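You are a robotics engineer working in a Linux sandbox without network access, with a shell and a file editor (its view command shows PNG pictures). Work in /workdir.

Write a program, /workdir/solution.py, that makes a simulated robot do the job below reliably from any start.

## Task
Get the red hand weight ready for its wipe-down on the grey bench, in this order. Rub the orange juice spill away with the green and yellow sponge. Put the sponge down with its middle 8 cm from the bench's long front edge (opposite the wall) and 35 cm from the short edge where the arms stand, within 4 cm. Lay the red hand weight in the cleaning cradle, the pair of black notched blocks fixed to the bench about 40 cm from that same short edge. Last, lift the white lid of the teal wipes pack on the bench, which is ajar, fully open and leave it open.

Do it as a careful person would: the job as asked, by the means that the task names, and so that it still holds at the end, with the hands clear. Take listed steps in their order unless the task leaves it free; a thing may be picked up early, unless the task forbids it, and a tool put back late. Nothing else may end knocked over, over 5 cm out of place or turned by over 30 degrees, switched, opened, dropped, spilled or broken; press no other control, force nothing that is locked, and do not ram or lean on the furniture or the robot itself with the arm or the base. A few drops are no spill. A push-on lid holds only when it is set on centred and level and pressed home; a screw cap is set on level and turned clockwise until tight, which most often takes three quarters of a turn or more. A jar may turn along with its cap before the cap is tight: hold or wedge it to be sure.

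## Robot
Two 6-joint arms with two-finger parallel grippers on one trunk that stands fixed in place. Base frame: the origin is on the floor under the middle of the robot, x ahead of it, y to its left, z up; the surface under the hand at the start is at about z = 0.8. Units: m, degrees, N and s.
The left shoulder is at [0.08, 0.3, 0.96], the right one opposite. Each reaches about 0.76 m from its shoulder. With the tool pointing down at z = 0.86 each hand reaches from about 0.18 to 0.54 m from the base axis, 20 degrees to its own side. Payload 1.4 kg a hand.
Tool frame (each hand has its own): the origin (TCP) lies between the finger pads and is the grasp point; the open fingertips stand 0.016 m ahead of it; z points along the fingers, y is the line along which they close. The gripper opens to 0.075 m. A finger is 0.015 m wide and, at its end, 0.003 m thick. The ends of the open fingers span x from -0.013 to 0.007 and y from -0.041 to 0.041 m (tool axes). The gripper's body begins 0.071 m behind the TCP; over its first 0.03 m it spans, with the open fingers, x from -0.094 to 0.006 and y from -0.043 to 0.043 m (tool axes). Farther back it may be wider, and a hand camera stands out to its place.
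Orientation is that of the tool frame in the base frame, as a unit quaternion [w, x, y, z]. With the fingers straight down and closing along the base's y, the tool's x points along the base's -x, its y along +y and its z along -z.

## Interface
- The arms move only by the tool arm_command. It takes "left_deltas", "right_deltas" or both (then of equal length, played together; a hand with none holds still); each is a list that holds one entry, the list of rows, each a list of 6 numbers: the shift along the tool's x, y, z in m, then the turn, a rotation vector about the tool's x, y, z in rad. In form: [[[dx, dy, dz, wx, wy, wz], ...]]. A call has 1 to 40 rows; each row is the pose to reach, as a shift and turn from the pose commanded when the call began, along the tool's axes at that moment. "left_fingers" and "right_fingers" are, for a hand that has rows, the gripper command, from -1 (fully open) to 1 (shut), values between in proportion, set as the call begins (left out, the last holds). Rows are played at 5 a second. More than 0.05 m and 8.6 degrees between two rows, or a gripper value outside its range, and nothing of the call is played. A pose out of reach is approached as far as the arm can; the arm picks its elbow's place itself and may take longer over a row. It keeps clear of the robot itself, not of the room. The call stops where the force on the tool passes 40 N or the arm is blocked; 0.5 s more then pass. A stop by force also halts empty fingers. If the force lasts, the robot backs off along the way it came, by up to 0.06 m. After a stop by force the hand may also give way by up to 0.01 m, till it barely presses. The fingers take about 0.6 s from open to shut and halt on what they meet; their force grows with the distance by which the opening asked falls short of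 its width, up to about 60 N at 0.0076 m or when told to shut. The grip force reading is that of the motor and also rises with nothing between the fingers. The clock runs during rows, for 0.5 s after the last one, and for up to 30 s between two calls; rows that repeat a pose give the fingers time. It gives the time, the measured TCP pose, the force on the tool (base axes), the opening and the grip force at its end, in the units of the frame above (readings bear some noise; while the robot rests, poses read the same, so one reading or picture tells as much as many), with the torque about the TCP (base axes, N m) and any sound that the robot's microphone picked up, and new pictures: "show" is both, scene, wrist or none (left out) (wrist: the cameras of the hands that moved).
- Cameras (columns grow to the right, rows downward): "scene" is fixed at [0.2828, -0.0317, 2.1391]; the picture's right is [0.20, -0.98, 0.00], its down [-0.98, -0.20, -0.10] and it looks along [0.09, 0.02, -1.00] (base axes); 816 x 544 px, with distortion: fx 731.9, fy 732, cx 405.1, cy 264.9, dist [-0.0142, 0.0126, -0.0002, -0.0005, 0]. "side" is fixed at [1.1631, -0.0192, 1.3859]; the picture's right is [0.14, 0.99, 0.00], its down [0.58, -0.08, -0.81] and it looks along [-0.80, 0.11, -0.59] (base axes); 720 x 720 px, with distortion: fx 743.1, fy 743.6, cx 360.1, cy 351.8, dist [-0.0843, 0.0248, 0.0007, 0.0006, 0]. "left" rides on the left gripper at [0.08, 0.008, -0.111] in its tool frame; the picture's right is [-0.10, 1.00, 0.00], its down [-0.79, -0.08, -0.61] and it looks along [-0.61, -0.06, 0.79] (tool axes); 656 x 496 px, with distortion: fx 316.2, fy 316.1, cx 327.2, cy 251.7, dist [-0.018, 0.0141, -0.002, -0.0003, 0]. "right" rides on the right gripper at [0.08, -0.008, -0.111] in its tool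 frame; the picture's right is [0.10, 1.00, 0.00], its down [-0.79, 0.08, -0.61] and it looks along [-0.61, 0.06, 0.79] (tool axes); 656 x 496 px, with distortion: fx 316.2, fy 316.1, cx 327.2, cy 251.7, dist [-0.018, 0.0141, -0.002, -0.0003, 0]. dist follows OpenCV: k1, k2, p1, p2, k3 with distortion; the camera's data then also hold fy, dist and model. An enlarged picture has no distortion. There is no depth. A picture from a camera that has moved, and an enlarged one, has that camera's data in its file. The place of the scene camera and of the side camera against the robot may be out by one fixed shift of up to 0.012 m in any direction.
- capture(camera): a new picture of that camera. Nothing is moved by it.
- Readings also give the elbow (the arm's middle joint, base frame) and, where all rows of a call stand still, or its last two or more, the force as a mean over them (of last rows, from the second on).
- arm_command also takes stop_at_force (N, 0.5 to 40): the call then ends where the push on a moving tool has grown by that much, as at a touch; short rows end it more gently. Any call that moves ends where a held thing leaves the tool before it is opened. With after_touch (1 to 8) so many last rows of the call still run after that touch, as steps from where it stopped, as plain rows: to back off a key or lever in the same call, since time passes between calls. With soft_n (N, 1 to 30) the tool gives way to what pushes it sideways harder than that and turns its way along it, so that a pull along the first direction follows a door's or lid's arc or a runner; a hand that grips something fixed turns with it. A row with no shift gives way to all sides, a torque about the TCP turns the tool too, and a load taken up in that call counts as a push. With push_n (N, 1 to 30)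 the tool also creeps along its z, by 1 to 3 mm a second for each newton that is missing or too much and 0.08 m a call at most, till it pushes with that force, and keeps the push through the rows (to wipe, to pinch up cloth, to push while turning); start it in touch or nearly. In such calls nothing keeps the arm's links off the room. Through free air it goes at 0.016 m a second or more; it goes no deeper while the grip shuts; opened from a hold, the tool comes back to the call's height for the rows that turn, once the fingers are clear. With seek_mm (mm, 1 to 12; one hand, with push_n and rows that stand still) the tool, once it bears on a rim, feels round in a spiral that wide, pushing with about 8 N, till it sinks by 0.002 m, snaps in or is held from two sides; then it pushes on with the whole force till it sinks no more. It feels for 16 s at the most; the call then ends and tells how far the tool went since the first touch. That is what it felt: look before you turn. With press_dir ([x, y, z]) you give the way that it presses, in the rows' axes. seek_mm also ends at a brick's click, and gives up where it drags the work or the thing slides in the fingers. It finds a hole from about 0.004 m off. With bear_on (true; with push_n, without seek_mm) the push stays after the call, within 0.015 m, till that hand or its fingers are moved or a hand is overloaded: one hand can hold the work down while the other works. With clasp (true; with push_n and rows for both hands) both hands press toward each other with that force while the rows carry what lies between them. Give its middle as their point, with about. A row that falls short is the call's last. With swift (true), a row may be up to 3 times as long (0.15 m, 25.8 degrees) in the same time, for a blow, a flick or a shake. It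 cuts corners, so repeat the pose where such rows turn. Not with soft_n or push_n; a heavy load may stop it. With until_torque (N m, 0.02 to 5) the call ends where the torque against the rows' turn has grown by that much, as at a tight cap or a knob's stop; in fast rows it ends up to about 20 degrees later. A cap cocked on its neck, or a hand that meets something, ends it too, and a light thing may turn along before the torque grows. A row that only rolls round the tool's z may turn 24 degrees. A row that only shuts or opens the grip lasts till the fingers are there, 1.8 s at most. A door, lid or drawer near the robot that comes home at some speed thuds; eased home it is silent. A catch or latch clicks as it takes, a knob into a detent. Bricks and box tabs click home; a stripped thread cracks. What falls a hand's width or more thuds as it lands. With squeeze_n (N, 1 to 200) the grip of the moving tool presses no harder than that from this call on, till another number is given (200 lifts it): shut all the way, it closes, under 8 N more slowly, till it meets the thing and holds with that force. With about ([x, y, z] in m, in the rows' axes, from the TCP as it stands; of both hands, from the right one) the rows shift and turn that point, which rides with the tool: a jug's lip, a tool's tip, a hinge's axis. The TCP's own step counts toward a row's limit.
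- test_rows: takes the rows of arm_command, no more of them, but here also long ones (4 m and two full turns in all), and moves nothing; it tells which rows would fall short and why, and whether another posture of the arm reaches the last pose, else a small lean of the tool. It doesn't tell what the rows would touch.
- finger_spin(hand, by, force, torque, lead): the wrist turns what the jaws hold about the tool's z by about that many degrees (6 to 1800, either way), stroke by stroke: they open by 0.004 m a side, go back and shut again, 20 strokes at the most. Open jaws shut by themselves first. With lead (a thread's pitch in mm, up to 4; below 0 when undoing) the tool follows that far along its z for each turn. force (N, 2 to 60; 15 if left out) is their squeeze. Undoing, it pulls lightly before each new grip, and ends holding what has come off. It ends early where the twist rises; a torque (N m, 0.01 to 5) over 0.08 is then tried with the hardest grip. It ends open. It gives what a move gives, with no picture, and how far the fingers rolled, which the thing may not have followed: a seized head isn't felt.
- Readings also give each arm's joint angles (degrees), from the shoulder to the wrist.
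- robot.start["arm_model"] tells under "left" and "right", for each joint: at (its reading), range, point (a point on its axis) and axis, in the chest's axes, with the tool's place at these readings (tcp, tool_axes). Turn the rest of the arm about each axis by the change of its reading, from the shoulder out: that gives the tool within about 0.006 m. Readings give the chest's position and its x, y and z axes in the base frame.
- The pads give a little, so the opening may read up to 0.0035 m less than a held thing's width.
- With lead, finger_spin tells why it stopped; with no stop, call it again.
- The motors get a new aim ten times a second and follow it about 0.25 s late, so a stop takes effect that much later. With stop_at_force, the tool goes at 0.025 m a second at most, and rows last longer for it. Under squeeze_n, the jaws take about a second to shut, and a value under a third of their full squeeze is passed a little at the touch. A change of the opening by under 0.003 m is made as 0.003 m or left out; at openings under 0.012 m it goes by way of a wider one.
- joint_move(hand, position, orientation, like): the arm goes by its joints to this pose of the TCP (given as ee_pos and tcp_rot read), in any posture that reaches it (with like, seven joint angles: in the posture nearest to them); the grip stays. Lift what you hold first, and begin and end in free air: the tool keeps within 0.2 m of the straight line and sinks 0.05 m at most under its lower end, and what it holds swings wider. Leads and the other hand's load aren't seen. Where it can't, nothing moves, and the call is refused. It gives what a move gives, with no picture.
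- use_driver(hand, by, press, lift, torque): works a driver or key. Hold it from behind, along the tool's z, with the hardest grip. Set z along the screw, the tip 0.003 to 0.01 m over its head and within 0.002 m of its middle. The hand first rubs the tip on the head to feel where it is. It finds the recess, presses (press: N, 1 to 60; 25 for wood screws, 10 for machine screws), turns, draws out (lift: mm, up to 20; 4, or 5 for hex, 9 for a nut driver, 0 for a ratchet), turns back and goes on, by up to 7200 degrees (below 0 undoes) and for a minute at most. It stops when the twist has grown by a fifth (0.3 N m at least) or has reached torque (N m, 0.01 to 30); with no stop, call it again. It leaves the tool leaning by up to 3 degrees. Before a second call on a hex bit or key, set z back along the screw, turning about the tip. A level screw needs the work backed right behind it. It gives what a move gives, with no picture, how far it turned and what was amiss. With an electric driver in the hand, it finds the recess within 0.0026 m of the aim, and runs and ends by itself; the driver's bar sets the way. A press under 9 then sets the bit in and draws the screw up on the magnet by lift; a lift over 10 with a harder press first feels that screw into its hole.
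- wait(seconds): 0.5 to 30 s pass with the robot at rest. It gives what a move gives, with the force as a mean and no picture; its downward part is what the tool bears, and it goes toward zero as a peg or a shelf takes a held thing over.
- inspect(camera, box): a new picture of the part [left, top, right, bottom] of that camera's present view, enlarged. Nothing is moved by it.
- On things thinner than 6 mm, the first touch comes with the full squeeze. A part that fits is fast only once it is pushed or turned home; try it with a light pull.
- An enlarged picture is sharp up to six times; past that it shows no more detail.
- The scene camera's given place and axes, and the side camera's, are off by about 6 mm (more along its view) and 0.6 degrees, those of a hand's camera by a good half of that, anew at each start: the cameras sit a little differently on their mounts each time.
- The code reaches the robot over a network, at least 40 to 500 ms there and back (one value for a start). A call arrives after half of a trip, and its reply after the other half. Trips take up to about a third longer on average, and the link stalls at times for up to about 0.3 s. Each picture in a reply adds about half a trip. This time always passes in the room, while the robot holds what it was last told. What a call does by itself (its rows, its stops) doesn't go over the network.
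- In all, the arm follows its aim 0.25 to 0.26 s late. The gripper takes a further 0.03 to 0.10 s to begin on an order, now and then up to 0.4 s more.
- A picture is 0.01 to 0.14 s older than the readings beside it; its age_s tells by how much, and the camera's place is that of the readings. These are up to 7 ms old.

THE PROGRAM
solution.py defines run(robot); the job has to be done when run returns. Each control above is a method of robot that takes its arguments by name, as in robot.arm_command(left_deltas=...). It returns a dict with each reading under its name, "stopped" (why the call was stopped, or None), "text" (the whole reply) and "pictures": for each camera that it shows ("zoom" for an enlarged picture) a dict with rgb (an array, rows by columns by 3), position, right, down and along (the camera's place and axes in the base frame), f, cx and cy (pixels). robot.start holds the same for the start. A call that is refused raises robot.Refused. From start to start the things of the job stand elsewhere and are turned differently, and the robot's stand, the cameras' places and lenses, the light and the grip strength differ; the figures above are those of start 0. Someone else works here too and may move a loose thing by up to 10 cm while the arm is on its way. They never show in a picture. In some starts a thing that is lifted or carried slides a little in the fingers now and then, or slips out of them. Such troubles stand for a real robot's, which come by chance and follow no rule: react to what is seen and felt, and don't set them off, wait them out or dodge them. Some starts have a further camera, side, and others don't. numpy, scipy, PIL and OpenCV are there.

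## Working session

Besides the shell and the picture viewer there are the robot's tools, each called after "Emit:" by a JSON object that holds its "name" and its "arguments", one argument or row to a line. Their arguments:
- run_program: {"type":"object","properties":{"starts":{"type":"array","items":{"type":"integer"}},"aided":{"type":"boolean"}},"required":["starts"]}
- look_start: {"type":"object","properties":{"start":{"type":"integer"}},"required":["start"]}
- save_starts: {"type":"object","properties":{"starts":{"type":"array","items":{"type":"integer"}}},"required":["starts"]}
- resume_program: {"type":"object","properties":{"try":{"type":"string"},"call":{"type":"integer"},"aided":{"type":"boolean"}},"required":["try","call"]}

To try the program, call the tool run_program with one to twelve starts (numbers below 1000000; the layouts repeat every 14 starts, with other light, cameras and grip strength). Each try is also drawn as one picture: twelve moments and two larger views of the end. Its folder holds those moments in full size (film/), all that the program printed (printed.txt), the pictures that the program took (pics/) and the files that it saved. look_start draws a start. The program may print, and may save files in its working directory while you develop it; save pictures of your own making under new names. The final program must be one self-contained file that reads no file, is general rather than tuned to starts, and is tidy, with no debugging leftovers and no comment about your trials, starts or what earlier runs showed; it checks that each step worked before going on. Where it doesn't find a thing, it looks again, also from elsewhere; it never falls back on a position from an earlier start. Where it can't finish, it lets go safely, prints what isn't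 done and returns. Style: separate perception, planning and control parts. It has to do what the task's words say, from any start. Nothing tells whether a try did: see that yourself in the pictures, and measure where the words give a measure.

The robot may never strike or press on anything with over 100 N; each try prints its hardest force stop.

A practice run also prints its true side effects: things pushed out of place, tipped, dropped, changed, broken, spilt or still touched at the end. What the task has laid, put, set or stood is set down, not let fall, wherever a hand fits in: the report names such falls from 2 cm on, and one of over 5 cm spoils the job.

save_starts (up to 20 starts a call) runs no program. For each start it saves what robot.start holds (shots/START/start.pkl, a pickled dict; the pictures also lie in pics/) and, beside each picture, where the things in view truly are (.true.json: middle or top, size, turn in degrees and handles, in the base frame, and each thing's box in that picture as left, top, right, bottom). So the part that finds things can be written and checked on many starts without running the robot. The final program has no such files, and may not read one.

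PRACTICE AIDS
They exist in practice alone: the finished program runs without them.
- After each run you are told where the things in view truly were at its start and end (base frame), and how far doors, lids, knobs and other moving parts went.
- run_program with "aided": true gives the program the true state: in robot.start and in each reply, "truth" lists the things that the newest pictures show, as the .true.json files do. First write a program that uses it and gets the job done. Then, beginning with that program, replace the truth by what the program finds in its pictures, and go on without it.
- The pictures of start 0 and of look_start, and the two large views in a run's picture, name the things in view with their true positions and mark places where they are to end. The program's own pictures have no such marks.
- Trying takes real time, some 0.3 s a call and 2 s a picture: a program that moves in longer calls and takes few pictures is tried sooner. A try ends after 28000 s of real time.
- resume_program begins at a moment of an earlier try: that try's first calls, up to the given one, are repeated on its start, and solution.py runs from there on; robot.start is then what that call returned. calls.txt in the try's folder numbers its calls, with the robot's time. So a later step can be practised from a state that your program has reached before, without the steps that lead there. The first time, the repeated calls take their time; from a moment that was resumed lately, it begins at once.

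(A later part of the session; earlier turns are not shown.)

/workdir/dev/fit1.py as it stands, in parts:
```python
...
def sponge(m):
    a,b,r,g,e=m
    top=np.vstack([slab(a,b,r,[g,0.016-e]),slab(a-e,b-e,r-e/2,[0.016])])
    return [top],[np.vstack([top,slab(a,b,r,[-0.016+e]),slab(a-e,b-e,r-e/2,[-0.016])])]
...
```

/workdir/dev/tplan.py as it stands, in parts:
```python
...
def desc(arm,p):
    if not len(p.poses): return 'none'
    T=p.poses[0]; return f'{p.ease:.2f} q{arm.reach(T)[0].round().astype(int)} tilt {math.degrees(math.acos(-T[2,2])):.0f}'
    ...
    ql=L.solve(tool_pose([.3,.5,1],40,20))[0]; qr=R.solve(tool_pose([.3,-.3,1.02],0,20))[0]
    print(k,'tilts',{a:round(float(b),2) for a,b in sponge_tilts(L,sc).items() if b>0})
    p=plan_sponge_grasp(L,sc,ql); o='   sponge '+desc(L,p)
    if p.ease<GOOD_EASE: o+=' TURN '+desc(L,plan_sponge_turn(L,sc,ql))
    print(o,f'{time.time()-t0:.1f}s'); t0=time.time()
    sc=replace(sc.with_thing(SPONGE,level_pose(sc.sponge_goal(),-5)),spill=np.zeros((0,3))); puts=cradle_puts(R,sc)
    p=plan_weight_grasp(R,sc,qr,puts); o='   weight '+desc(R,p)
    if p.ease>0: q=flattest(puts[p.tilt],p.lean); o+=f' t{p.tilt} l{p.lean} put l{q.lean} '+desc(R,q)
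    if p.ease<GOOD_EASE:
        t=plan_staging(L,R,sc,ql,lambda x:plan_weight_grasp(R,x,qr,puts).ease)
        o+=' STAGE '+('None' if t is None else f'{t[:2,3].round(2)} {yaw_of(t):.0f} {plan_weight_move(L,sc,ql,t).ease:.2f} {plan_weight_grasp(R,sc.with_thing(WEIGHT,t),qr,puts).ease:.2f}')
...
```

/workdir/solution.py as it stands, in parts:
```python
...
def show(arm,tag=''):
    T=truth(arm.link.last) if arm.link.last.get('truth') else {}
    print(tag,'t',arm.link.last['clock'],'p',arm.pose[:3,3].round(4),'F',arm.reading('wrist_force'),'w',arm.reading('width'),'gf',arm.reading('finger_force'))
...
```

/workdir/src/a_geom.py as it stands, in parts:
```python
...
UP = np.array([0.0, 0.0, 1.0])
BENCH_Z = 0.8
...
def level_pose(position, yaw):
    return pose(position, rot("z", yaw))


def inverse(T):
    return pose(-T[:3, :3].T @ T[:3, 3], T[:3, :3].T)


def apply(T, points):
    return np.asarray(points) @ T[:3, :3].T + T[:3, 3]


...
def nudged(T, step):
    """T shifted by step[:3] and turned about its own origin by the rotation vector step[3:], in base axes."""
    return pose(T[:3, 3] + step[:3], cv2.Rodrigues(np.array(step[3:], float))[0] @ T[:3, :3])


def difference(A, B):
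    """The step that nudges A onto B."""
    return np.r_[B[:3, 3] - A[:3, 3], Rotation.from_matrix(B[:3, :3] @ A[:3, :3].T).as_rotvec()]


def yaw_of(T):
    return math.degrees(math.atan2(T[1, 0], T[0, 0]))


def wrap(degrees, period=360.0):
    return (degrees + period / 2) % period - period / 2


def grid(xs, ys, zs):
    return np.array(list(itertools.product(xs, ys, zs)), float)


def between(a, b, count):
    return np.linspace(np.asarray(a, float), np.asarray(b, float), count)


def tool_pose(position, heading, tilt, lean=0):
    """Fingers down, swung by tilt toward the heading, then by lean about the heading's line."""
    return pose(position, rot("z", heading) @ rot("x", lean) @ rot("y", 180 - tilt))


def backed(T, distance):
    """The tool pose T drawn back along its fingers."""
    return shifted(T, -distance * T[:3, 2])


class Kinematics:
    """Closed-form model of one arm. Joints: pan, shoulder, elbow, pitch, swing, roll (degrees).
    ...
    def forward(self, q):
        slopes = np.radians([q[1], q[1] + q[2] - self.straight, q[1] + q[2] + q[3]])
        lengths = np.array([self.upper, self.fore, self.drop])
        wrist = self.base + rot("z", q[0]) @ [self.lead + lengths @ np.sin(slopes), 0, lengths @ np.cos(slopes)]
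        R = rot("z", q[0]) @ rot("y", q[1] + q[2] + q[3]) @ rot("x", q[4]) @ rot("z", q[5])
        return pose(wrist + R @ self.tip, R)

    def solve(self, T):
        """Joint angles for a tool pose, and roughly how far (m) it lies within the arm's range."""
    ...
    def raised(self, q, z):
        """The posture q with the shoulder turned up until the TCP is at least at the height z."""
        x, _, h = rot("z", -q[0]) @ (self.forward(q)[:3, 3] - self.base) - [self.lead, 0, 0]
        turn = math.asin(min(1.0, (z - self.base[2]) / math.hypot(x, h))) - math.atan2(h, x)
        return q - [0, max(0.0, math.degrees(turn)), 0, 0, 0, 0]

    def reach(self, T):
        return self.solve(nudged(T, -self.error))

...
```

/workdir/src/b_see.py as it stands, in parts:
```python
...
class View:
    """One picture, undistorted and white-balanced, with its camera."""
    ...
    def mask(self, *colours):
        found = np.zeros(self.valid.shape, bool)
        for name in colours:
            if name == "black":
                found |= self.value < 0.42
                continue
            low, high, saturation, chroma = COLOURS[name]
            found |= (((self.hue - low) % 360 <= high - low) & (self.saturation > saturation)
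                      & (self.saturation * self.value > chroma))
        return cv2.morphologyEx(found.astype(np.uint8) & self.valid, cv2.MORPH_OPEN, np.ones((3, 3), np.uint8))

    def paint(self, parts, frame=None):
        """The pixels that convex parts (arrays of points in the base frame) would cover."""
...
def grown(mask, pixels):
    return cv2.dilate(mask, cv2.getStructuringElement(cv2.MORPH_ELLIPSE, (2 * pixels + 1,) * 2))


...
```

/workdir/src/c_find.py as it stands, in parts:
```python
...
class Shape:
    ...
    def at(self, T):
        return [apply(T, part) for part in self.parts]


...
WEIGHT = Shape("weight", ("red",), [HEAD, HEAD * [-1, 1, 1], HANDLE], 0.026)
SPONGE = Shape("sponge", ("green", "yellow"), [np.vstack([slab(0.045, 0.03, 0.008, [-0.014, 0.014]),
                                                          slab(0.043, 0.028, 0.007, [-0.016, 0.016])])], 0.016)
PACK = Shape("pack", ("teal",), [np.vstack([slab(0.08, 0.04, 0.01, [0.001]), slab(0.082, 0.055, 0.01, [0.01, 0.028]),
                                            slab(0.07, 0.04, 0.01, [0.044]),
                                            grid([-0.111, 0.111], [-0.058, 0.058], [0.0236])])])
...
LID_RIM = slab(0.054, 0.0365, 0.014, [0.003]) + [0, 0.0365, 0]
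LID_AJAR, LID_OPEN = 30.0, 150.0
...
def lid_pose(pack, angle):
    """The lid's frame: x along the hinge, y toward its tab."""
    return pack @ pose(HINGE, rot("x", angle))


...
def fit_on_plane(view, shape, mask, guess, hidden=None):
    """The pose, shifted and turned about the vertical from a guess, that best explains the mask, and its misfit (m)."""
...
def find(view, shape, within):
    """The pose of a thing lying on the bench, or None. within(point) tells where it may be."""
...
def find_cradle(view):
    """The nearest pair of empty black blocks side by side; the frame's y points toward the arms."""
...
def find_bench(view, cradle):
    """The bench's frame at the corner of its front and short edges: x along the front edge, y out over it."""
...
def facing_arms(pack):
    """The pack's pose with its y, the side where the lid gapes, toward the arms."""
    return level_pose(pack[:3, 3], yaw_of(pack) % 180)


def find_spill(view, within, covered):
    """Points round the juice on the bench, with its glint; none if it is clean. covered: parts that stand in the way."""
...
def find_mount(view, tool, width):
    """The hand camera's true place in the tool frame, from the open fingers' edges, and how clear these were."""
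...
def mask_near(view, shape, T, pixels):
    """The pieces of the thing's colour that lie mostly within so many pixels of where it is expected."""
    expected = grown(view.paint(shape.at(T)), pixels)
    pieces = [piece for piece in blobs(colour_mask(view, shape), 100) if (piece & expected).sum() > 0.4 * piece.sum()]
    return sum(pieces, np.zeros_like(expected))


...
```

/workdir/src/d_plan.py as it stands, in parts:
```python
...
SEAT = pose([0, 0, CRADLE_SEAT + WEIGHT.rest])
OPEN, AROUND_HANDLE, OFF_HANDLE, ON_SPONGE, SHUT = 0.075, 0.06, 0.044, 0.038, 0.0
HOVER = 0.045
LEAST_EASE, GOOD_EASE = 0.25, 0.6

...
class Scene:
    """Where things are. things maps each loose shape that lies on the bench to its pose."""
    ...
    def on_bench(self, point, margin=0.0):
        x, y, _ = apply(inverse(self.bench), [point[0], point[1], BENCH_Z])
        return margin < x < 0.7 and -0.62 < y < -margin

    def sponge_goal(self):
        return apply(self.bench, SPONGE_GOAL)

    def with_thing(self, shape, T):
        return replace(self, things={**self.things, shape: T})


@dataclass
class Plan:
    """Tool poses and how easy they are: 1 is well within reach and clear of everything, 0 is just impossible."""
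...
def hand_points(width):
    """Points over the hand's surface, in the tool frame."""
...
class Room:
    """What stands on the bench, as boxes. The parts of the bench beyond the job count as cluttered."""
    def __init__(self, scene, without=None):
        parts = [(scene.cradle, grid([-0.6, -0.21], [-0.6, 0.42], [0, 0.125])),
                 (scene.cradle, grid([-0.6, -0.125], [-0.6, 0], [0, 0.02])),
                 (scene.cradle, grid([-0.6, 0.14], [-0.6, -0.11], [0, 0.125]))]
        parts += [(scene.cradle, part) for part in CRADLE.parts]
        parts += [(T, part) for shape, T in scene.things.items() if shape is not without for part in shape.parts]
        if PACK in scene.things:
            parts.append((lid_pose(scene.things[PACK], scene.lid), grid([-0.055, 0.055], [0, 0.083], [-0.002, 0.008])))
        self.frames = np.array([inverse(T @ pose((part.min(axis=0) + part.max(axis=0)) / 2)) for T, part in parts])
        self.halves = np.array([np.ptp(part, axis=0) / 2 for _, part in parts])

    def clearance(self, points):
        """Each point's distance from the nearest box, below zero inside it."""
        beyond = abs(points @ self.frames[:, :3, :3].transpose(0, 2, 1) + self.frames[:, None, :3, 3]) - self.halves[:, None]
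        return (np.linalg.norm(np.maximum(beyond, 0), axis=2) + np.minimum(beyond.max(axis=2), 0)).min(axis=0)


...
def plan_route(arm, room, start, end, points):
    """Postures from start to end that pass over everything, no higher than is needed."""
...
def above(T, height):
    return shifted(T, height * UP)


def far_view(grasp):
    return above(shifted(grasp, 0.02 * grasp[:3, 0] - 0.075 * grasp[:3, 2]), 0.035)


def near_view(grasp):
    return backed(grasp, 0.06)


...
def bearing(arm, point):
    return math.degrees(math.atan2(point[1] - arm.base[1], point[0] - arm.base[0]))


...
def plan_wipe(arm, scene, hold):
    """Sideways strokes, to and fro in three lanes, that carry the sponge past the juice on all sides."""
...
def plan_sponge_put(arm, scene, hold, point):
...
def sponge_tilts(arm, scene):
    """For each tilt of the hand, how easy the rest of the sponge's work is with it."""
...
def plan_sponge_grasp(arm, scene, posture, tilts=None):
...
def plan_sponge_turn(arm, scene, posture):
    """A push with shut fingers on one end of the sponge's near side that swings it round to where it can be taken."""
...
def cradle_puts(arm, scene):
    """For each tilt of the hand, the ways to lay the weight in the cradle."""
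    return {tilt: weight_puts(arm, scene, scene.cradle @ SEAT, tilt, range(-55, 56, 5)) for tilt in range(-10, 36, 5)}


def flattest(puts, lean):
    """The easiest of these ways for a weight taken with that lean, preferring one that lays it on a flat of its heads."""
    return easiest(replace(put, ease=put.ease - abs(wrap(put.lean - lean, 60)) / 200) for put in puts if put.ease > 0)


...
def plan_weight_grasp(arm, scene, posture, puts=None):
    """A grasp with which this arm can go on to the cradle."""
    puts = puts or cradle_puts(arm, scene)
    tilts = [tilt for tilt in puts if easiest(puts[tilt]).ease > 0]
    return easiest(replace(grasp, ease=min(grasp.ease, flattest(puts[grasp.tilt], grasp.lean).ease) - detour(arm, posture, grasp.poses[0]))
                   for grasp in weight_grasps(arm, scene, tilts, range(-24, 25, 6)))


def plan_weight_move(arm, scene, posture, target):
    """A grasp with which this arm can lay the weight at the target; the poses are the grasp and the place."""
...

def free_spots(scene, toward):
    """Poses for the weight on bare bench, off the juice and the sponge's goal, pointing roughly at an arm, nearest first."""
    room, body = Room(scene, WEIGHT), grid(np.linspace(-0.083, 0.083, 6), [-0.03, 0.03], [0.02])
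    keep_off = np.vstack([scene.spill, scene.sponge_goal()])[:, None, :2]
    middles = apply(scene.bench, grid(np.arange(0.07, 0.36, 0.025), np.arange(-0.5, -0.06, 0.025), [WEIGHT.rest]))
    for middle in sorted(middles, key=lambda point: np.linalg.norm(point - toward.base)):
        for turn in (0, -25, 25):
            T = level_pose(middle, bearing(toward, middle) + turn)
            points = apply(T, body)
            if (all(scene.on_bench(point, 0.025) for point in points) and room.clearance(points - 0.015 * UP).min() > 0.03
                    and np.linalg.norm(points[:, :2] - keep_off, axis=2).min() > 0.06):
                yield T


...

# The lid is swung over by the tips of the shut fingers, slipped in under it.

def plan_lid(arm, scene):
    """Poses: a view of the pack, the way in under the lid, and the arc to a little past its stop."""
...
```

```bash
cd /workdir; python3 - <<'EOF'
s=open('src/d_plan.py').read()
s=s.replace("        if PACK in scene.things:\n","        if PACK in scene.things and without is not PACK:\n")
s=s.replace("LEAST_EASE, GOOD_EASE = 0.25, 0.6","LEAST_EASE, GOOD_EASE = 0.1, 0.48")
s=s.replace('''        return replace(self, things={**self.things, shape: T})
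''','''        return replace(self, things={**self.things, shape: T})

    def without(self, shape):
        return replace(self, things={other: T for other, T in self.things.items() if other is not shape})
''')
a=s.index('def free_spots'); b=s.index('# The lid is swung')
s=s[:a]+'''def rate_sponge(arm, scene, posture):
    """How easily the sponge is taken and used, if need be after turning it."""
    ease = plan_sponge_grasp(arm, scene, posture).ease
    return ease if ease > GOOD_EASE else max(ease, plan_sponge_turn(arm, scene, posture).ease)


def sponge_lanes(arm, scene):
    """Points along the strips of bench that the hand passes low over when it works with the sponge."""
    ends = [scene.things[SPONGE][:3, 3], scene.sponge_goal(), *scene.spill[::4]]
    return np.vstack([apply(level_pose(end, bearing(arm, end)), between([0, 0, 0], [-0.17, 0, 0], 6)) for end in ends])


def free_spots(scene, toward, keep_off):
    """Poses for the weight on bare bench, away from the points keep_off and pointing roughly at an arm, nearest first."""
    room, body = Room(scene, WEIGHT), grid(np.linspace(-0.083, 0.083, 6), [-0.03, 0.03], [0])
    middles = apply(scene.bench, grid(np.arange(0.045, 0.36, 0.02), np.arange(-0.5, -0.06, 0.02), [WEIGHT.rest]))
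    for middle in sorted(middles, key=lambda point: np.linalg.norm(point - toward.base)):
        for turn in (0, 18, -18, 36):
            T = level_pose(middle, bearing(toward, middle) + turn)
            points = apply(T, body)
            if (room.clearance(points - 0.015 * UP).min() > 0.025 and all(scene.on_bench(point, 0.012) for point in points)
                    and np.linalg.norm(points[:, :2] - keep_off[:, None, :2], axis=2).min() > 0.035):
                yield T


def plan_staging(giver, taker, scene, posture, for_sponge):
    """Where the giver is to lay the weight so that the taker can bring it to the cradle, or None.

    With for_sponge, what counts most is that it is out of the way of the giver's work with the sponge."""
    puts = cradle_puts(taker, scene)
    keep_off = sponge_lanes(giver, scene) if for_sponge else scene.sponge_goal()[None]
    options = []
    for target in itertools.islice(free_spots(scene, taker, keep_off), 30):
        after = scene.with_thing(WEIGHT, target)
        move = plan_weight_move(giver, scene, posture, target).ease
        onward = plan_weight_grasp(taker, after, taker.reach(tool_pose(target[:3, 3], yaw_of(target), 25))[0], puts).ease
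        if move > LEAST_EASE and (for_sponge or onward > LEAST_EASE):
            options.append((min(move, max(onward, 0)), target))
    options.sort(key=lambda option: -option[0])
    if for_sponge:
        options = [(rate_sponge(giver, scene.with_thing(WEIGHT, T), posture) + min(ease, 0.6), T) for ease, T in options[:6]]
    return max(options, key=lambda option: option[0], default=(0, None))[1]


'''+s[b:]
open('src/d_plan.py','w').write(s)
s=open('dev/tplan.py').read()
s=s.replace('''' TURN '+desc(L,plan_sponge_turn(L,sc,ql))
''','''' TURN '+desc(L,plan_sponge_turn(L,sc,ql))
    if rate_sponge(L,sc,ql)<GOOD_EASE:
        o+=f' bare {rate_sponge(L,sc.without(WEIGHT),ql):.2f}'; t=plan_staging(L,R,sc,ql,True)
        if t is not None: sc=sc.with_thing(WEIGHT,t); o+=f' ASIDE {t[:2,3].round(2)} {yaw_of(t):.0f} -> {rate_sponge(L,sc,ql):.2f}'
''').replace("plan_staging(L,R,sc,ql,lambda x:plan_weight_grasp(R,x,qr,puts).ease)","plan_staging(L,R,sc,ql,False)").replace("    print(k,'tilts',{a:round(float(b),2) for a,b in sponge_tilts(L,sc).items() if b>0})\n","").replace("o='   sponge '","o=f'{k} sponge '")
open('dev/tplan.py','w').write(s)
EOF
python3 dev/tplan.py
cat > src/e_arm.py <<'EOF'


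# ---------------------------------------------------------------- control: arms and cameras

class Setback(Exception):
    """An action went wrong in a way that a fresh look and another attempt may mend."""


class Link:
    """The robot and its latest readings."""

    def __init__(self, robot):
        self.robot = robot
        self.readings = dict(robot.start)

    def call(self, control, **arguments):
        reply = getattr(self.robot, control)(**arguments)
        self.readings.update(reply)
        return reply

    def view(self, camera):
        return View(self.call("capture", camera=camera)["pictures"][camera])

    def close_view(self, camera, point, radius):
        """An enlarged view round a point from a fixed camera."""
        picture = self.robot.start["pictures"][camera]
        local = np.array([picture[axis] for axis in ("right", "down", "along")]) @ (point - picture["position"])
        middle = local[:2] / local[2] * picture["f"] + [picture["cx"], picture["cy"]]
        size = np.array(picture["rgb"].shape[1::-1])
        half = np.minimum(radius * picture["f"] / local[2] * size / size.min(), size / 2 - 1)
        middle = np.clip(middle, half, size - 1 - half)
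        box = [int(value) for value in (*(middle - half), *(middle + half))]
        return View(self.call("inspect", camera=camera, box=box)["pictures"]["zoom"])


class Arm:
    """One arm. Its soft joints rest off their aim, so each move is aimed beyond its goal by the present droop."""

    SOFTNESS = np.array([0.0, 0.8, 0.8, 1.5, 1.5, 1.5])

    def __init__(self, link, side):
        self.link, self.side = link, side
        self.model = Kinematics(link.robot.start, side)
        self.aim = self.read_pose
        self.mount, self.mount_contrast = find_mount(View(link.robot.start["pictures"][side]), self.pose, self.width)
        self.held, self.hold = None, None

    def reading(self, name):
        return self.link.readings[f"{self.side}_{name}"]

    @property
    def read_pose(self):
        return pose(self.reading("ee_pos"), Rotation.from_quat(np.roll(self.reading("tcp_rot"), -1)).as_matrix())

    @property
    def pose(self):
        return nudged(self.read_pose, self.model.error)

    @property
    def posture(self):
        return self.model.solve(self.read_pose)[0]

    @property
    def droop(self):
        return self.model.solve(self.aim)[0] - self.posture

    @property
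    def width(self):
        return self.reading("width")

    @property
    def lift_force(self):
        return self.reading("wrist_force")[2]

    def points(self):
        """The hand and what it holds, in the tool frame."""
        held = self.held.at(self.hold) if self.held else []
        return np.vstack([hand_points(self.width), *held])

    def send(self, targets, opening=None):
        """Plays tool poses as they are, and gives the reason if the robot stopped short."""
        for first in range(0, len(targets), 25):
            chunk = targets[first:first + 25]
            steps = [inverse(self.aim) @ T for T in chunk]
            rows = [np.r_[step[:3, 3], Rotation.from_matrix(step[:3, :3]).as_rotvec()].tolist() for step in steps]
            arguments = {f"{self.side}_deltas": [rows]}
            if opening is not None:
                arguments[f"{self.side}_fingers"] = 1 - 2 * opening / OPEN
            reply = self.link.call("arm_command", **arguments)
            self.aim = self.read_pose if reply["stopped"] else chunk[-1]
            if reply["stopped"]:
                return reply["stopped"]
        return None

    def aim_through(self, postures, pace):
        """Aims the joints through the postures, at most pace (m) a row."""
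        postures = np.clip(postures, self.model.low + [1, 1, 6, 1, 1, 1], self.model.high - 1)
        corners = [self.model.solve(self.aim)[0], *postures]
        dense = np.vstack([between(a, b, 2 + int(abs(b - a).max())) for a, b in zip(corners, corners[1:])])
        poses = [self.model.forward(q) for q in dense]
        steps = np.array([difference(A, B) for A, B in zip(poses, poses[1:])])
        lengths = np.maximum(np.linalg.norm(steps[:, :3], axis=1) / pace, np.linalg.norm(steps[:, 3:], axis=1) / min(5 * pace, 0.1))
        way = np.r_[0, np.cumsum(lengths + 1e-9)]
        marks = np.linspace(0, way[-1], 1 + math.ceil(way[-1]))[1:]
        stopped = self.send([self.model.forward(q) for q in np.column_stack([np.interp(marks, way, joint) for joint in dense.T])])
        if stopped:
            raise Setback(stopped)

    def follow(self, poses, pace=0.012, droop=None):
        """Takes the tool along straight lines through the poses."""
        corners, postures = [self.pose, *poses], []
        for A, B in zip(corners, corners[1:]):
            step = difference(A, B)
            shares = np.linspace(0, 1, 2 + int(np.linalg.norm(step[:3]) / 0.01))[1:]
            postures += [self.model.reach(nudged(A, share * step))[0] for share in shares]
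        self.aim_through(np.array(postures) + (self.droop if droop is None else droop), pace)

    def settle(self, T, tolerance=0.002):
        for _ in range(4):
            step = difference(self.pose, T)
            if np.linalg.norm(step[:3]) < tolerance and np.linalg.norm(step[3:]) < 10 * tolerance:
                break
            self.follow([T])

    def travel(self, T, room):
        """Goes to the pose over whatever is in the way."""
        route = np.array(plan_route(self.model, room, self.posture, self.model.reach(T)[0], self.points()))
        load = 10 if self.held is WEIGHT else 0
        sags = np.array([self.sag(q, load) for q in route]) - self.sag(route[0], load)
        self.aim_through(route + self.droop + sags, 0.016 if self.held else 0.028)

    def sag(self, q, load):
        """How far the joints give under a load (N) at the TCP."""
        height = self.model.forward(q)[2, 3]
        levers = np.array([self.model.forward(q + turn)[2, 3] - height for turn in np.eye(6)]) / math.radians(1)
        return self.SOFTNESS * levers * load

    def set_fingers(self, opening):
        """Closing on something soft can end the call early, so it is given twice if need be."""
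        if self.send([self.aim] * 4, opening):
            self.send([self.aim] * 4, opening)

    def view(self):
        """The hand camera's view, with its place mended by where it shows the open fingers."""
        view = self.link.view(self.side)
        view.frame = self.pose @ inverse(self.read_pose) @ view.frame
        if self.width > 0.055:
            mount, contrast = find_mount(view, self.pose, self.width)
            if contrast > self.mount_contrast:
                self.mount, self.mount_contrast = mount, contrast
        view.frame = self.pose @ self.mount
        return view

    def sight(self, shape, T):
        """Learns from the hand camera where the tool truly is against a thing at T; gives the size of the correction."""
        step = register(self.view(), self.pose, self.width, shape, T)
        if step is None:
            raise Setback(f"the {shape.name} is not where it was seen")
        self.model.error = self.model.error + step * [1, 1, 1, 0, 0, 1]
        return np.linalg.norm(step[:3])

    def lower(self, T, force, depth=0.025):
        """Sinks straight toward T until what is under the hand bears so much force (N), at most depth past T."""
        self.follow([above(T, 0.022)], pace=0.008)
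        free = self.lift_force
        while self.pose[2, 3] > T[2, 3] - depth:
            before = self.pose[2, 3]
            self.follow([above(T, before - T[2, 3] - 0.005)], pace=0.005)
            if self.lift_force > free + force:
                return
            free = min(free, self.lift_force)
        raise Setback("nothing was felt under the hand")
EOF
cat > src/f_job.py <<'EOF'


# ---------------------------------------------------------------- control: the job

class Impossible(Exception):
    """The job can't be taken any further."""


class Job:
    PARKS = {"left": tool_pose([0.3, 0.5, 1.0], 40, 20), "right": tool_pose([0.3, -0.3, 1.02], 0, 20)}
    LOOKOUTS = {"left": tool_pose([0.3, 0.24, 1.08], -25, 0), "right": tool_pose([0.3, -0.16, 1.08], 25, 0)}

    def __init__(self, robot):
        self.link = Link(robot)
        self.left, self.right = Arm(self.link, "left"), Arm(self.link, "right")
        self.cameras = [camera for camera in ("scene", "side") if camera in robot.start["pictures"]]
        self.scene = None
        self.lid_open = False

    # Looking

    def views(self):
        """Views of the whole bench, each from another place."""
        for camera in self.cameras:
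            yield self.link.view(camera)
        for arm in (self.left, self.right):
            self.go_high(arm, self.LOOKOUTS[arm.side])
            view = arm.view()
            self.park(arm)
            yield view

    def survey(self):
        """Finds the things anew, with the arms out of the way."""
        things = {}
        for view in self.views():
            if self.scene is None:
                cradle = find_cradle(view)
                bench = None if cradle is None else find_bench(view, cradle)
                if bench is None:
                    continue
                self.scene = Scene(bench, cradle, {}, np.zeros((0, 3)))
            for shape in (SPONGE, WEIGHT, PACK):
                T = None if shape in things else find(view, shape, lambda point: self.scene.on_bench(point, -0.02))
                if T is not None:
                    things[shape] = facing_arms(T) if shape is PACK else T
            if len(things) == 3:
                self.scene.things = things
                return
        raise Setback("not everything was found")

    def look_for_spill(self):
        """Looks closely round the juice as last seen, or over the whole bench if it has not been seen yet."""
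        scene = self.scene
        covered = [part for shape, T in scene.things.items() for part in shape.at(T)]
        covered.append(np.vstack([apply(lid_pose(scene.things[PACK], angle), LID_RIM) for angle in (0, 60, LID_OPEN)]))
        covered += [apply(arm.pose, arm.points()) for arm in (self.left, self.right) if arm.held]
        if self.stain is None:
            for view in self.views():
                scene.spill = find_spill(view, lambda point: scene.on_bench(point) and point[1] > scene.cradle[1, 3] - 0.15, covered)
                if len(scene.spill):
                    self.stain = scene.spill.mean(axis=0)
                    return
            raise Impossible("the spill was not found")
        view = self.link.close_view(self.cameras[0], self.stain, 0.16)
        scene.spill = find_spill(view, lambda point: np.linalg.norm(point - self.stain) < 0.12, covered)

    def locate_held(self, arm):
        """Sees from above where the held thing is, and makes the arm's idea of its place agree."""
        expected = arm.pose @ arm.hold
        for camera in self.cameras:
            view = self.link.close_view(camera, expected[:3, 3], 0.15)
            mask = mask_near(view, arm.held, expected, 60)
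            hand = grown(view.paint([apply(arm.pose, hand_points(arm.width))]), 40)
            T, misfit = fit_on_plane(view, arm.held, mask, expected, hand & grown(view.mask("black") | view.mask("white"), 2))
            step = difference(expected, T)
            if misfit < 0.003 and mask.sum() > 0.35 * view.paint(arm.held.at(T)).sum() and np.linalg.norm(step[:3]) < 0.05:
                turn = np.r_[0, 0, 0, 0, 0, step[5]]
                arm.model.error = arm.model.error + turn
                arm.model.error = arm.model.error + np.r_[T[:3, 3] - (arm.pose @ arm.hold)[:3, 3], 0, 0, 0]
                return True
        return False

    # Moving

    def go_high(self, arm, T):
        start, end = arm.posture, arm.model.solve(T)[0]
        if abs(end - start).max() > 8:
            route = [arm.model.raised(q, BENCH_Z + 0.19) for q in between(start, end, 30)]
            arm.aim_through(np.array(route + [end]) + arm.droop, 0.03)

    def park(self, arm):
        self.go_high(arm, self.PARKS[arm.side])
        arm.model.error = arm.model.error * [1, 1, 1, 0, 0, 0]

    def approach(self, arm, shape, make_plan, opening):
        """Brings the open hand to just short of a grasp, looking and planning again on the way."""
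        arm.set_fingers(opening)
        plan = make_plan()
        for _ in range(3):
            if plan.ease < LEAST_EASE:
                raise Setback(f"the {shape.name} can't be reached")
            arm.travel(far_view(plan.poses[0]), Room(self.scene))
            arm.sight(shape, self.scene.things[shape])
            plan = make_plan()
            if plan.ease > LEAST_EASE and abs(arm.model.reach(far_view(plan.poses[0]))[0] - arm.posture).max() < 30:
                break
        for _ in range(3):
            arm.settle(near_view(plan.poses[0]))
            if arm.sight(shape, self.scene.things[shape]) < 0.006:
                break
        return plan

    def take(self, arm, shape, make_plan):
        plan = self.approach(arm, shape, make_plan, OPEN if shape is SPONGE else AROUND_HANDLE)
        grasp = plan.poses[0]
        arm.settle(backed(grasp, 0.045))
        for distance in (0.028, 0.012):
            arm.follow([backed(grasp, distance)], pace=0.008)
        arm.settle(grasp)
        arm.set_fingers(ON_SPONGE if shape is SPONGE else SHUT)
        arm.held, arm.hold = shape, plan.hold
        self.check_grip(arm)
        self.scene = self.scene.without(shape)
        self.lift(arm, HOVER + 0.01)
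        self.check_grip(arm)
        return plan

    def lift(self, arm, height):
        top = above(arm.pose, height)
        if arm.held is WEIGHT:
            arm.follow([above(arm.pose, 0.01)], pace=0.006, droop=arm.droop + arm.sag(arm.posture, 10))
        arm.follow([top], pace=0.01)
        arm.settle(top, 0.008)

    def check_grip(self, arm):
        force = arm.reading("finger_force")
        if not (force > 1.5 and arm.width > 0.025 if arm.held is SPONGE else 0.018 < arm.width < 0.037):
            shape, arm.held = arm.held, None
            raise Setback(f"the {shape.name} is not in the fingers")

    def hover(self, arm, place):
        """Carries the held thing to above a place."""
        arm.travel(above(place, HOVER), Room(self.scene))
        arm.settle(above(place, HOVER), 0.005)
        self.check_grip(arm)
        if self.locate_held(arm):
            arm.settle(above(place, HOVER), 0.003)

    def release(self, arm):
        """Opens, and draws the hand clear the way its fingers allow."""
        shape, arm.held = arm.held, None
        arm.set_fingers(OFF_HANDLE if shape is WEIGHT else OPEN)
        if shape is WEIGHT:
            arm.follow([backed(arm.pose, 0.055)], pace=0.008)
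        arm.follow([above(arm.pose, 0.03 if shape is WEIGHT else HOVER)])

    def lay_weight(self, arm, place, tolerance):
        """Sets the weight down at the tool pose place; if it lands off by more than tolerance it is lifted again."""
        self.hover(arm, place)
        for attempts_left in (2, 1, 0):
            arm.lower(place, 3)
            arm.follow([arm.pose], pace=0.006, droop=arm.droop - arm.sag(arm.posture, 7))
            self.locate_held(arm)
            step = difference(arm.pose, place)
            if not attempts_left or np.linalg.norm(step[:2]) < tolerance and abs(step[5]) < 12 * tolerance:
                break
            self.lift(arm, 0.03)
            arm.settle(above(place, HOVER), 0.003)
        self.release(arm)

    # The steps

    def move_weight(self, target):
        arm, scene = self.left, self.scene
        plan = self.take(arm, WEIGHT, lambda: plan_weight_move(arm.model, scene, arm.posture, target))
        self.lay_weight(arm, plan.poses[1], 0.02)

    def turn_sponge(self):
        arm = self.left
        plan = self.approach(arm, SPONGE, lambda: plan_sponge_turn(arm.model, self.scene, arm.posture), OPEN)
        arm.set_fingers(SHUT)
        arm.follow([above(plan.poses[0], 0.025)])
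        arm.settle(plan.poses[0])
        arm.follow(plan.poses[1:], pace=0.006)
        arm.follow([above(backed(arm.pose, 0.02), 0.04)])

    def use_sponge(self):
        """Wipes up what is left of the juice and puts the sponge at its goal, or first makes that possible."""
        arm, scene = self.left, self.scene
        ease = plan_sponge_grasp(arm.model, scene, arm.posture).ease
        if ease < GOOD_EASE:
            turned = plan_sponge_turn(arm.model, scene, arm.posture).ease
            if max(ease, turned) < min(GOOD_EASE, rate_sponge(arm.model, scene.without(WEIGHT), arm.posture) - 0.15):
                target = plan_staging(arm.model, self.right.model, scene, arm.posture, True)
                if target is not None:
                    return self.move_weight(target)
            if turned > max(LEAST_EASE, ease + 0.2):
                return self.turn_sponge()
        self.take(arm, SPONGE, lambda: plan_sponge_grasp(arm.model, scene, arm.posture))
        for press in (0.006, 0.01, 0.014):
            if not len(self.scene.spill):
                break
            self.wipe(arm, press)
            arm.travel(above(tool_pose(self.scene.sponge_goal(), 0, 35), 0.1), Room(self.scene))
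            self.look_for_spill()
        place = plan_sponge_put(arm.model, self.scene, arm.hold, self.scene.sponge_goal()).poses[0]
        self.hover(arm, place)
        arm.lower(place, 1.5)
        self.release(arm)

    def wipe(self, arm, press):
        strokes = plan_wipe(arm.model, self.scene, arm.hold).poses
        self.hover(arm, strokes[0])
        arm.lower(strokes[0], 2)
        level = arm.pose[2, 3] - strokes[0][2, 3]
        arm.follow([above(T, level - press) for T in strokes], pace=0.011)
        self.lift(arm, HOVER)
        self.check_grip(arm)

    def cradle_weight(self):
        arm, scene = self.right, self.scene
        if plan_weight_grasp(arm.model, scene, arm.posture).ease < GOOD_EASE:
            target = plan_staging(self.left.model, arm.model, scene, self.left.posture, False)
            if target is not None and self.stagings < 3:
                self.stagings += 1
                return self.move_weight(target)
        grasp = self.take(arm, WEIGHT, lambda: plan_weight_grasp(arm.model, scene, arm.posture))
        put = flattest(cradle_puts(arm.model, self.scene)[grasp.tilt], grasp.lean)
        self.lay_weight(arm, put.poses[0], 0.007)

    def open_lid(self):
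        arm = max((self.right, self.left), key=lambda arm: plan_lid(arm.model, self.scene).ease)
        view, entry, *arc = plan_lid(arm.model, self.scene).poses
        arm.set_fingers(SHUT)
        arm.travel(view, Room(self.scene))
        for _ in range(3):
            arm.settle(view)
            if arm.sight(PACK, self.scene.things[PACK]) < 0.008:
                break
        arm.settle(entry)
        arm.settle(arc[0], 0.003)
        for first in range(1, len(arc), 5):
            arm.follow(arc[first:first + 5], pace=0.007)
        arm.follow([above(backed(arm.pose, 0.03), 0.03)])
        self.scene.lid = LID_OPEN
        arm.travel(view, Room(self.scene))
        arm.view()
        self.lid_open = True

    def open_steps(self):
        """The steps that the last survey shows as not done, in their order."""
        scene = self.scene
        seated = difference(scene.cradle @ SEAT, scene.things[WEIGHT])
        off = scene.cradle[:3, :3].T @ seated[:3]
        done = [not len(scene.spill),
                np.linalg.norm(scene.things[SPONGE][:3, 3] - scene.sponge_goal()) < 0.028,
                abs(off[0]) < 0.012 and abs(off[1]) < 0.018 and abs(wrap(math.degrees(seated[5]), 180)) < 10,
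                self.lid_open]
        steps = [("wipe up the spill", self.use_sponge), ("put the sponge down at its place", self.use_sponge),
                 ("lay the weight in the cradle", self.cradle_weight), ("open the lid", self.open_lid)]
        return [step for step, is_done in zip(steps, done) if not is_done]

    def let_go(self, arm):
        """Sets down whatever the hand still holds, and gets the arm out of the way."""
        if arm.held:
            try:
                self.check_grip(arm)
                arm.lower(above(arm.pose, BENCH_Z + arm.held.rest - (arm.pose @ arm.hold)[2, 3]), 3)
                self.release(arm)
            except Setback:
                arm.held = None
        if arm.pose[2, 3] < BENCH_Z + 0.07 and SHUT + 0.003 < arm.width < OFF_HANDLE + 0.01:
            arm.set_fingers(OPEN)
        self.park(arm)

    def run(self):
        self.stain, self.stagings = None, 0
        for _ in range(14):
            try:
                for arm in (self.left, self.right):
                    self.let_go(arm)
                self.survey()
                self.look_for_spill()
                steps = self.open_steps()
                if not steps:
                    return
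                steps[0][1]()
            except Setback as setback:
                print("Trying again:", setback)


def run(robot):
    Job(robot).run()
EOF
python3 - <<'EOF'
s=open('/workdir/src/b_see.py').read()
s=s.replace('''                found |= self.value < 0.42
                continue
''','''                found |= self.value < 0.42
                continue
''')
s=open('/workdir/src/f_job.py').read()
s=s.replace('hand & grown(view.mask("black") | view.mask("white"), 2))','hand & grown(view.mask("black") & (1 - mask), 2))')
open('/workdir/src/f_job.py','w').write(s)
EOF
cat > src/z_dev.py <<'EOF'


# ---- development logging
import pickle, time, traceback
LOG = []
def _fmt(v):
    if isinstance(v, np.ndarray):
        if v.shape == (4, 4): return f"T({(v[:3,3]).round(3).tolist()} yaw {yaw_of(v):.0f})"
        return str(v.round(4).tolist()) if v.size < 8 else f"arr{v.shape}"
    if isinstance(v, Plan): return f"Plan({v.ease:.2f} t{v.tilt} l{v.lean})"
    if isinstance(v, Shape): return v.name
    if isinstance(v, Arm): return v.side
    if isinstance(v, float): return f"{v:.3f}"
    return str(v) if isinstance(v, (int, str, bool, type(None))) else '.'
STATE = {}
def _trace(cls, name, show):
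    f = getattr(cls, name)
    def g(self, *a, **k):
        link = self.link; n0 = STATE.get('n', 0)
        if show == 'pre': print(f"[{n0}|{link.readings['clock']:.0f}s] {name}", *map(_fmt, a))
        r = f(self, *a, **k)
        if show != 'pre': print(f"   [{STATE.get('n',0)}] {name}", show(self, a, r))
        return r
    setattr(cls, name, g)
def _arm(x): return f"p {x.pose[:3,3].round(3)} F {x.reading('wrist_force')} w {x.width} g {x.reading('finger_force')}"
def _err(x): return f"err {(x.model.error[:3]*1000).round(1)} {math.degrees(x.model.error[5]):.1f}"
for _n in ('move_weight', 'turn_sponge', 'use_sponge', 'wipe', 'cradle_weight', 'open_lid'): _trace(Job, _n, 'pre')
_trace(Job, 'survey', lambda s, a, r: ' '.join(f"{k.name} {_fmt(v)}" for k, v in s.scene.things.items()) + f" cradle {_fmt(s.scene.cradle)} goal {s.scene.sponge_goal()[:2].round(3)}")
_trace(Job, 'look_for_spill', lambda s, a, r: (np.ptp(s.scene.spill, axis=0)[:2].round(3), s.scene.spill.mean(axis=0)[:2].round(3)) if len(s.scene.spill) else 'clean')
_trace(Job, 'approach', lambda s, a, r: f"{_fmt(r)} q {a[0].model.reach(r.poses[0])[0].round()} tilt {math.degrees(math.acos(-r.poses[0][2,2])):.0f}")
_trace(Job, 'lift', lambda s, a, r: _arm(a[0]))
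_trace(Job, 'hover', lambda s, a, r: f"{_arm(a[0])} off {(difference(a[0].pose, above(a[1], HOVER))[:3]*1000).round()}")
_trace(Job, 'locate_held', lambda s, a, r: f"{r} {_err(a[0])}")
_trace(Arm, 'sight', lambda s, a, r: f"{_err(s)} mount {(s.mount[:3,3]*1000).round(1)} {STATE.get('reg')}")
_trace(Arm, 'lower', lambda s, a, r: f"{_arm(s)} off {(difference(a[0], s.pose)[:3]*1000).round(1)}")
_trace(Arm, 'set_fingers', lambda s, a, r: f"{a[0]} {_arm(s)}")
_register = register
def register(view, tool, width, shape, T):
    r = _register(view, tool, width, shape, T)
    STATE['reg'] = f"misfit {getattr(view,'misfit',-1):.2f} rot {None if r is None else np.degrees(r[3:]).round(1)}"
    if r is None: print('   register failed', STATE['reg'])
    LOG.append(dict(kind='reg', n=STATE['n'], tool=tool, width=width, shape=shape.name, T=T, frame=view.frame, step=r))
    return r
_call = Link.call
def call(self, control, **k):
    r = _call(self, control, **k); STATE['n'] = STATE.get('n', 0) + 1
    if r.get('stopped'): print('   STOP', STATE['n'], r['stopped'][:150])
    for key in r:
        if 'reach' in key: print('   REACH', STATE['n'], key, str(r[key])[:200])
    LOG.append(dict(kind=control, n=STATE['n'], args=k, pictures=r.get('pictures'), truth=r.get('truth'), read={a: b for a, b in self.readings.items() if a not in ('pictures', 'truth', 'text', 'arm_model')}))
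    return r
Link.call = call
_send = Arm.send
def send(self, targets, opening=None):
    r = _send(self, targets, opening)
    LOG.append(dict(kind='send', n=STATE['n'], side=self.side, aim=self.aim, read=self.read_pose, held=self.held and self.held.name, F=self.reading('wrist_force'), M=self.reading('wrist_torque'), error=self.model.error, last=[self.model.solve(T)[0] for T in targets[-3:]]))
    return r
Arm.send = send
_run = run
def run(robot):
    t0 = time.time()
    try: _run(robot)
    except Exception: traceback.print_exc()
    print('calls', STATE.get('n'), 'real', round(time.time() - t0))
    pickle.dump(LOG, open('log.pkl', 'wb'))
EOF
cat > dev/build.sh <<'EOF'
cd /workdir; cat src/a_geom.py src/b_see.py src/c_find.py src/d_plan.py src/e_arm.py src/f_job.py $([ "$1" = final ] || echo src/z_dev.py) > solution.py; python3 -c "import ast;ast.parse(open('solution.py').read())"; wc -l solution.py
EOF
sh dev/build.sh
```

```text
0 sponge 0.60 q[ -7  50  67  52 -24 -78] tilt 25 0.9s
   weight 0.60 q[54 57 60 31 24 62] tilt 39 t35 l18 put l-40 0.80 q[ 19  62  61  10 -22 -74] tilt 51 lid 1.0 0.3s
1 sponge 0.90 q[ 3 39 90 26 17 33] tilt 30 1.0s
   weight 0.72 q[ 54  50  73  22 -14   1] tilt 37 t35 l12 put l-40 0.77 q[ 19  61  61  10 -22 -74] tilt 51 lid 1.0 0.2s
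2 sponge 0.07 q[ 3 61 53 43 40 56] tilt 45 TURN -0.34 q[-11  44  83  25 -21 -34] tilt 35 bare 0.73 ASIDE [0.37 0.15] 91 -> 0.73 4.0s
   weight 0.63 q[ 48  60  53  47 -31 -33] tilt 37 t35 l12 put l-45 0.68 q[ 13  70  48  13 -25 -80] tilt 55 lid 1.0 0.2s
3 sponge 0.76 q[-7 51 69 29  1  2] tilt 30 1.0s
   weight 0.78 q[ 49  46  80  21 -17  -4] tilt 37 t35 l12 put l-35 0.82 q[ 14  61  59  19 -26 -77] tilt 48 lid 1.0 0.3s
4 sponge 0.49 q[ -9  60  53  38  -9 -25] tilt 30 0.8s
   weight 0.78 q[52 54 65 24  3 24] tilt 37 t35 l12 put l-35 0.82 q[ 14  61  59  19 -26 -77] tilt 48 lid 1.0 0.2s
5 sponge 0.30 q[10 59 56 53 44 73] tilt 45 TURN 0.19 q[ -8  48  73  37 -13 -29] tilt 25 bare 0.77 2.1s
   weight 0.31 q[59 64 48 37 29 77] tilt 42 t35 l24 put l-50 0.62 q[ 18  71  48   5 -20 -78] tilt 58 STAGE [0.43 0.18] 34 0.93 0.63 lid 0.99 4.2s
6 sponge -2.20 q[ 4 81 14 69 43 80] tilt 46 TURN 0.37 q[-12  46  86   4 -12 -12] tilt 45 bare 0.46 ASIDE [0.37 0.15] 91 -> 0.46 7.7s
   weight 0.63 q[ 48  60  52  47 -31 -33] tilt 37 t35 l12 put l-50 0.68 q[ 13  67  57   2 -24 -81] tilt 58 lid 1.0 0.3s
7 sponge 0.67 q[-29  39  88  48 -30 -91] tilt 30 1.2s
   weight 0.75 q[ 50  55  62  41 -28 -38] tilt 35 t35 l6 put l-35 0.79 q[ 14  61  59  19 -26 -77] tilt 48 lid 1.0 0.4s
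8 sponge 0.03 q[-13  36 100   3   8  -6] tilt 41 TURN -1.21 q[-3 58 55 70 35 95] tilt 35 bare 0.72 2.7s
   weight 0.68 q[ 57  50  70  42   6 -58] tilt 19 t5 l-18 put l45 0.72 q[11 67 50 19 13 98] tilt 45 lid 1.0 0.4s
9 sponge 0.23 q[-35  24 113  42 -35 -98] tilt 35 TURN 0.24 q[-16  14 125  26   3  13] tilt 15 bare 0.58 5.1s
   weight 0.81 q[39 55 58 55 -6 40] tilt 13 t5 l12 put l35 0.86 q[ 12  60  58  29  12 100] tilt 35 lid 1.0 0.4s
10 sponge -2.34 q[ 3 80 14 68 32 75] tilt 36 TURN -1.36 q[-10  55  64  28 -11 -16] tilt 35 bare 0.51 ASIDE [0.39 0.24] 76 -> 0.51 5.1s
   weight 0.31 q[ 63  66  46  28  11 -25] tilt 42 t35 l-24 put l-50 0.56 q[ 18  71  48   5 -20 -78] tilt 58 STAGE [0.43 0.18] 34 0.93 0.63 lid 0.99 7.6s
11 sponge 0.20 q[-24  34 102  11 -10 -15] tilt 35 TURN -0.70 q[-16  45  77  55  15  79] tilt 15 bare 0.60 2.9s
   weight none STAGE [0.43 0.18] 34 0.88 0.63 lid 0.99 5.4s
12 sponge 0.64 q[  8  22 122  26  44  75] tilt 45 0.6s
   weight 0.65 q[49 39 93 13 12 37] tilt 37 t35 l12 put l-45 0.68 q[ 13  70  48  13 -25 -80] tilt 55 lid 1.0 0.2s
13 sponge 0.85 q[-4 58 60 39 39 55] tilt 45 0.7s
   weight 0.73 q[ 50  48  76  27 -24 -57] tilt 37 t35 l-12 put l-35 0.77 q[  9  59  63  19 -30 -82] tilt 48 lid 1.0 0.3s
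1333 solution.py
```

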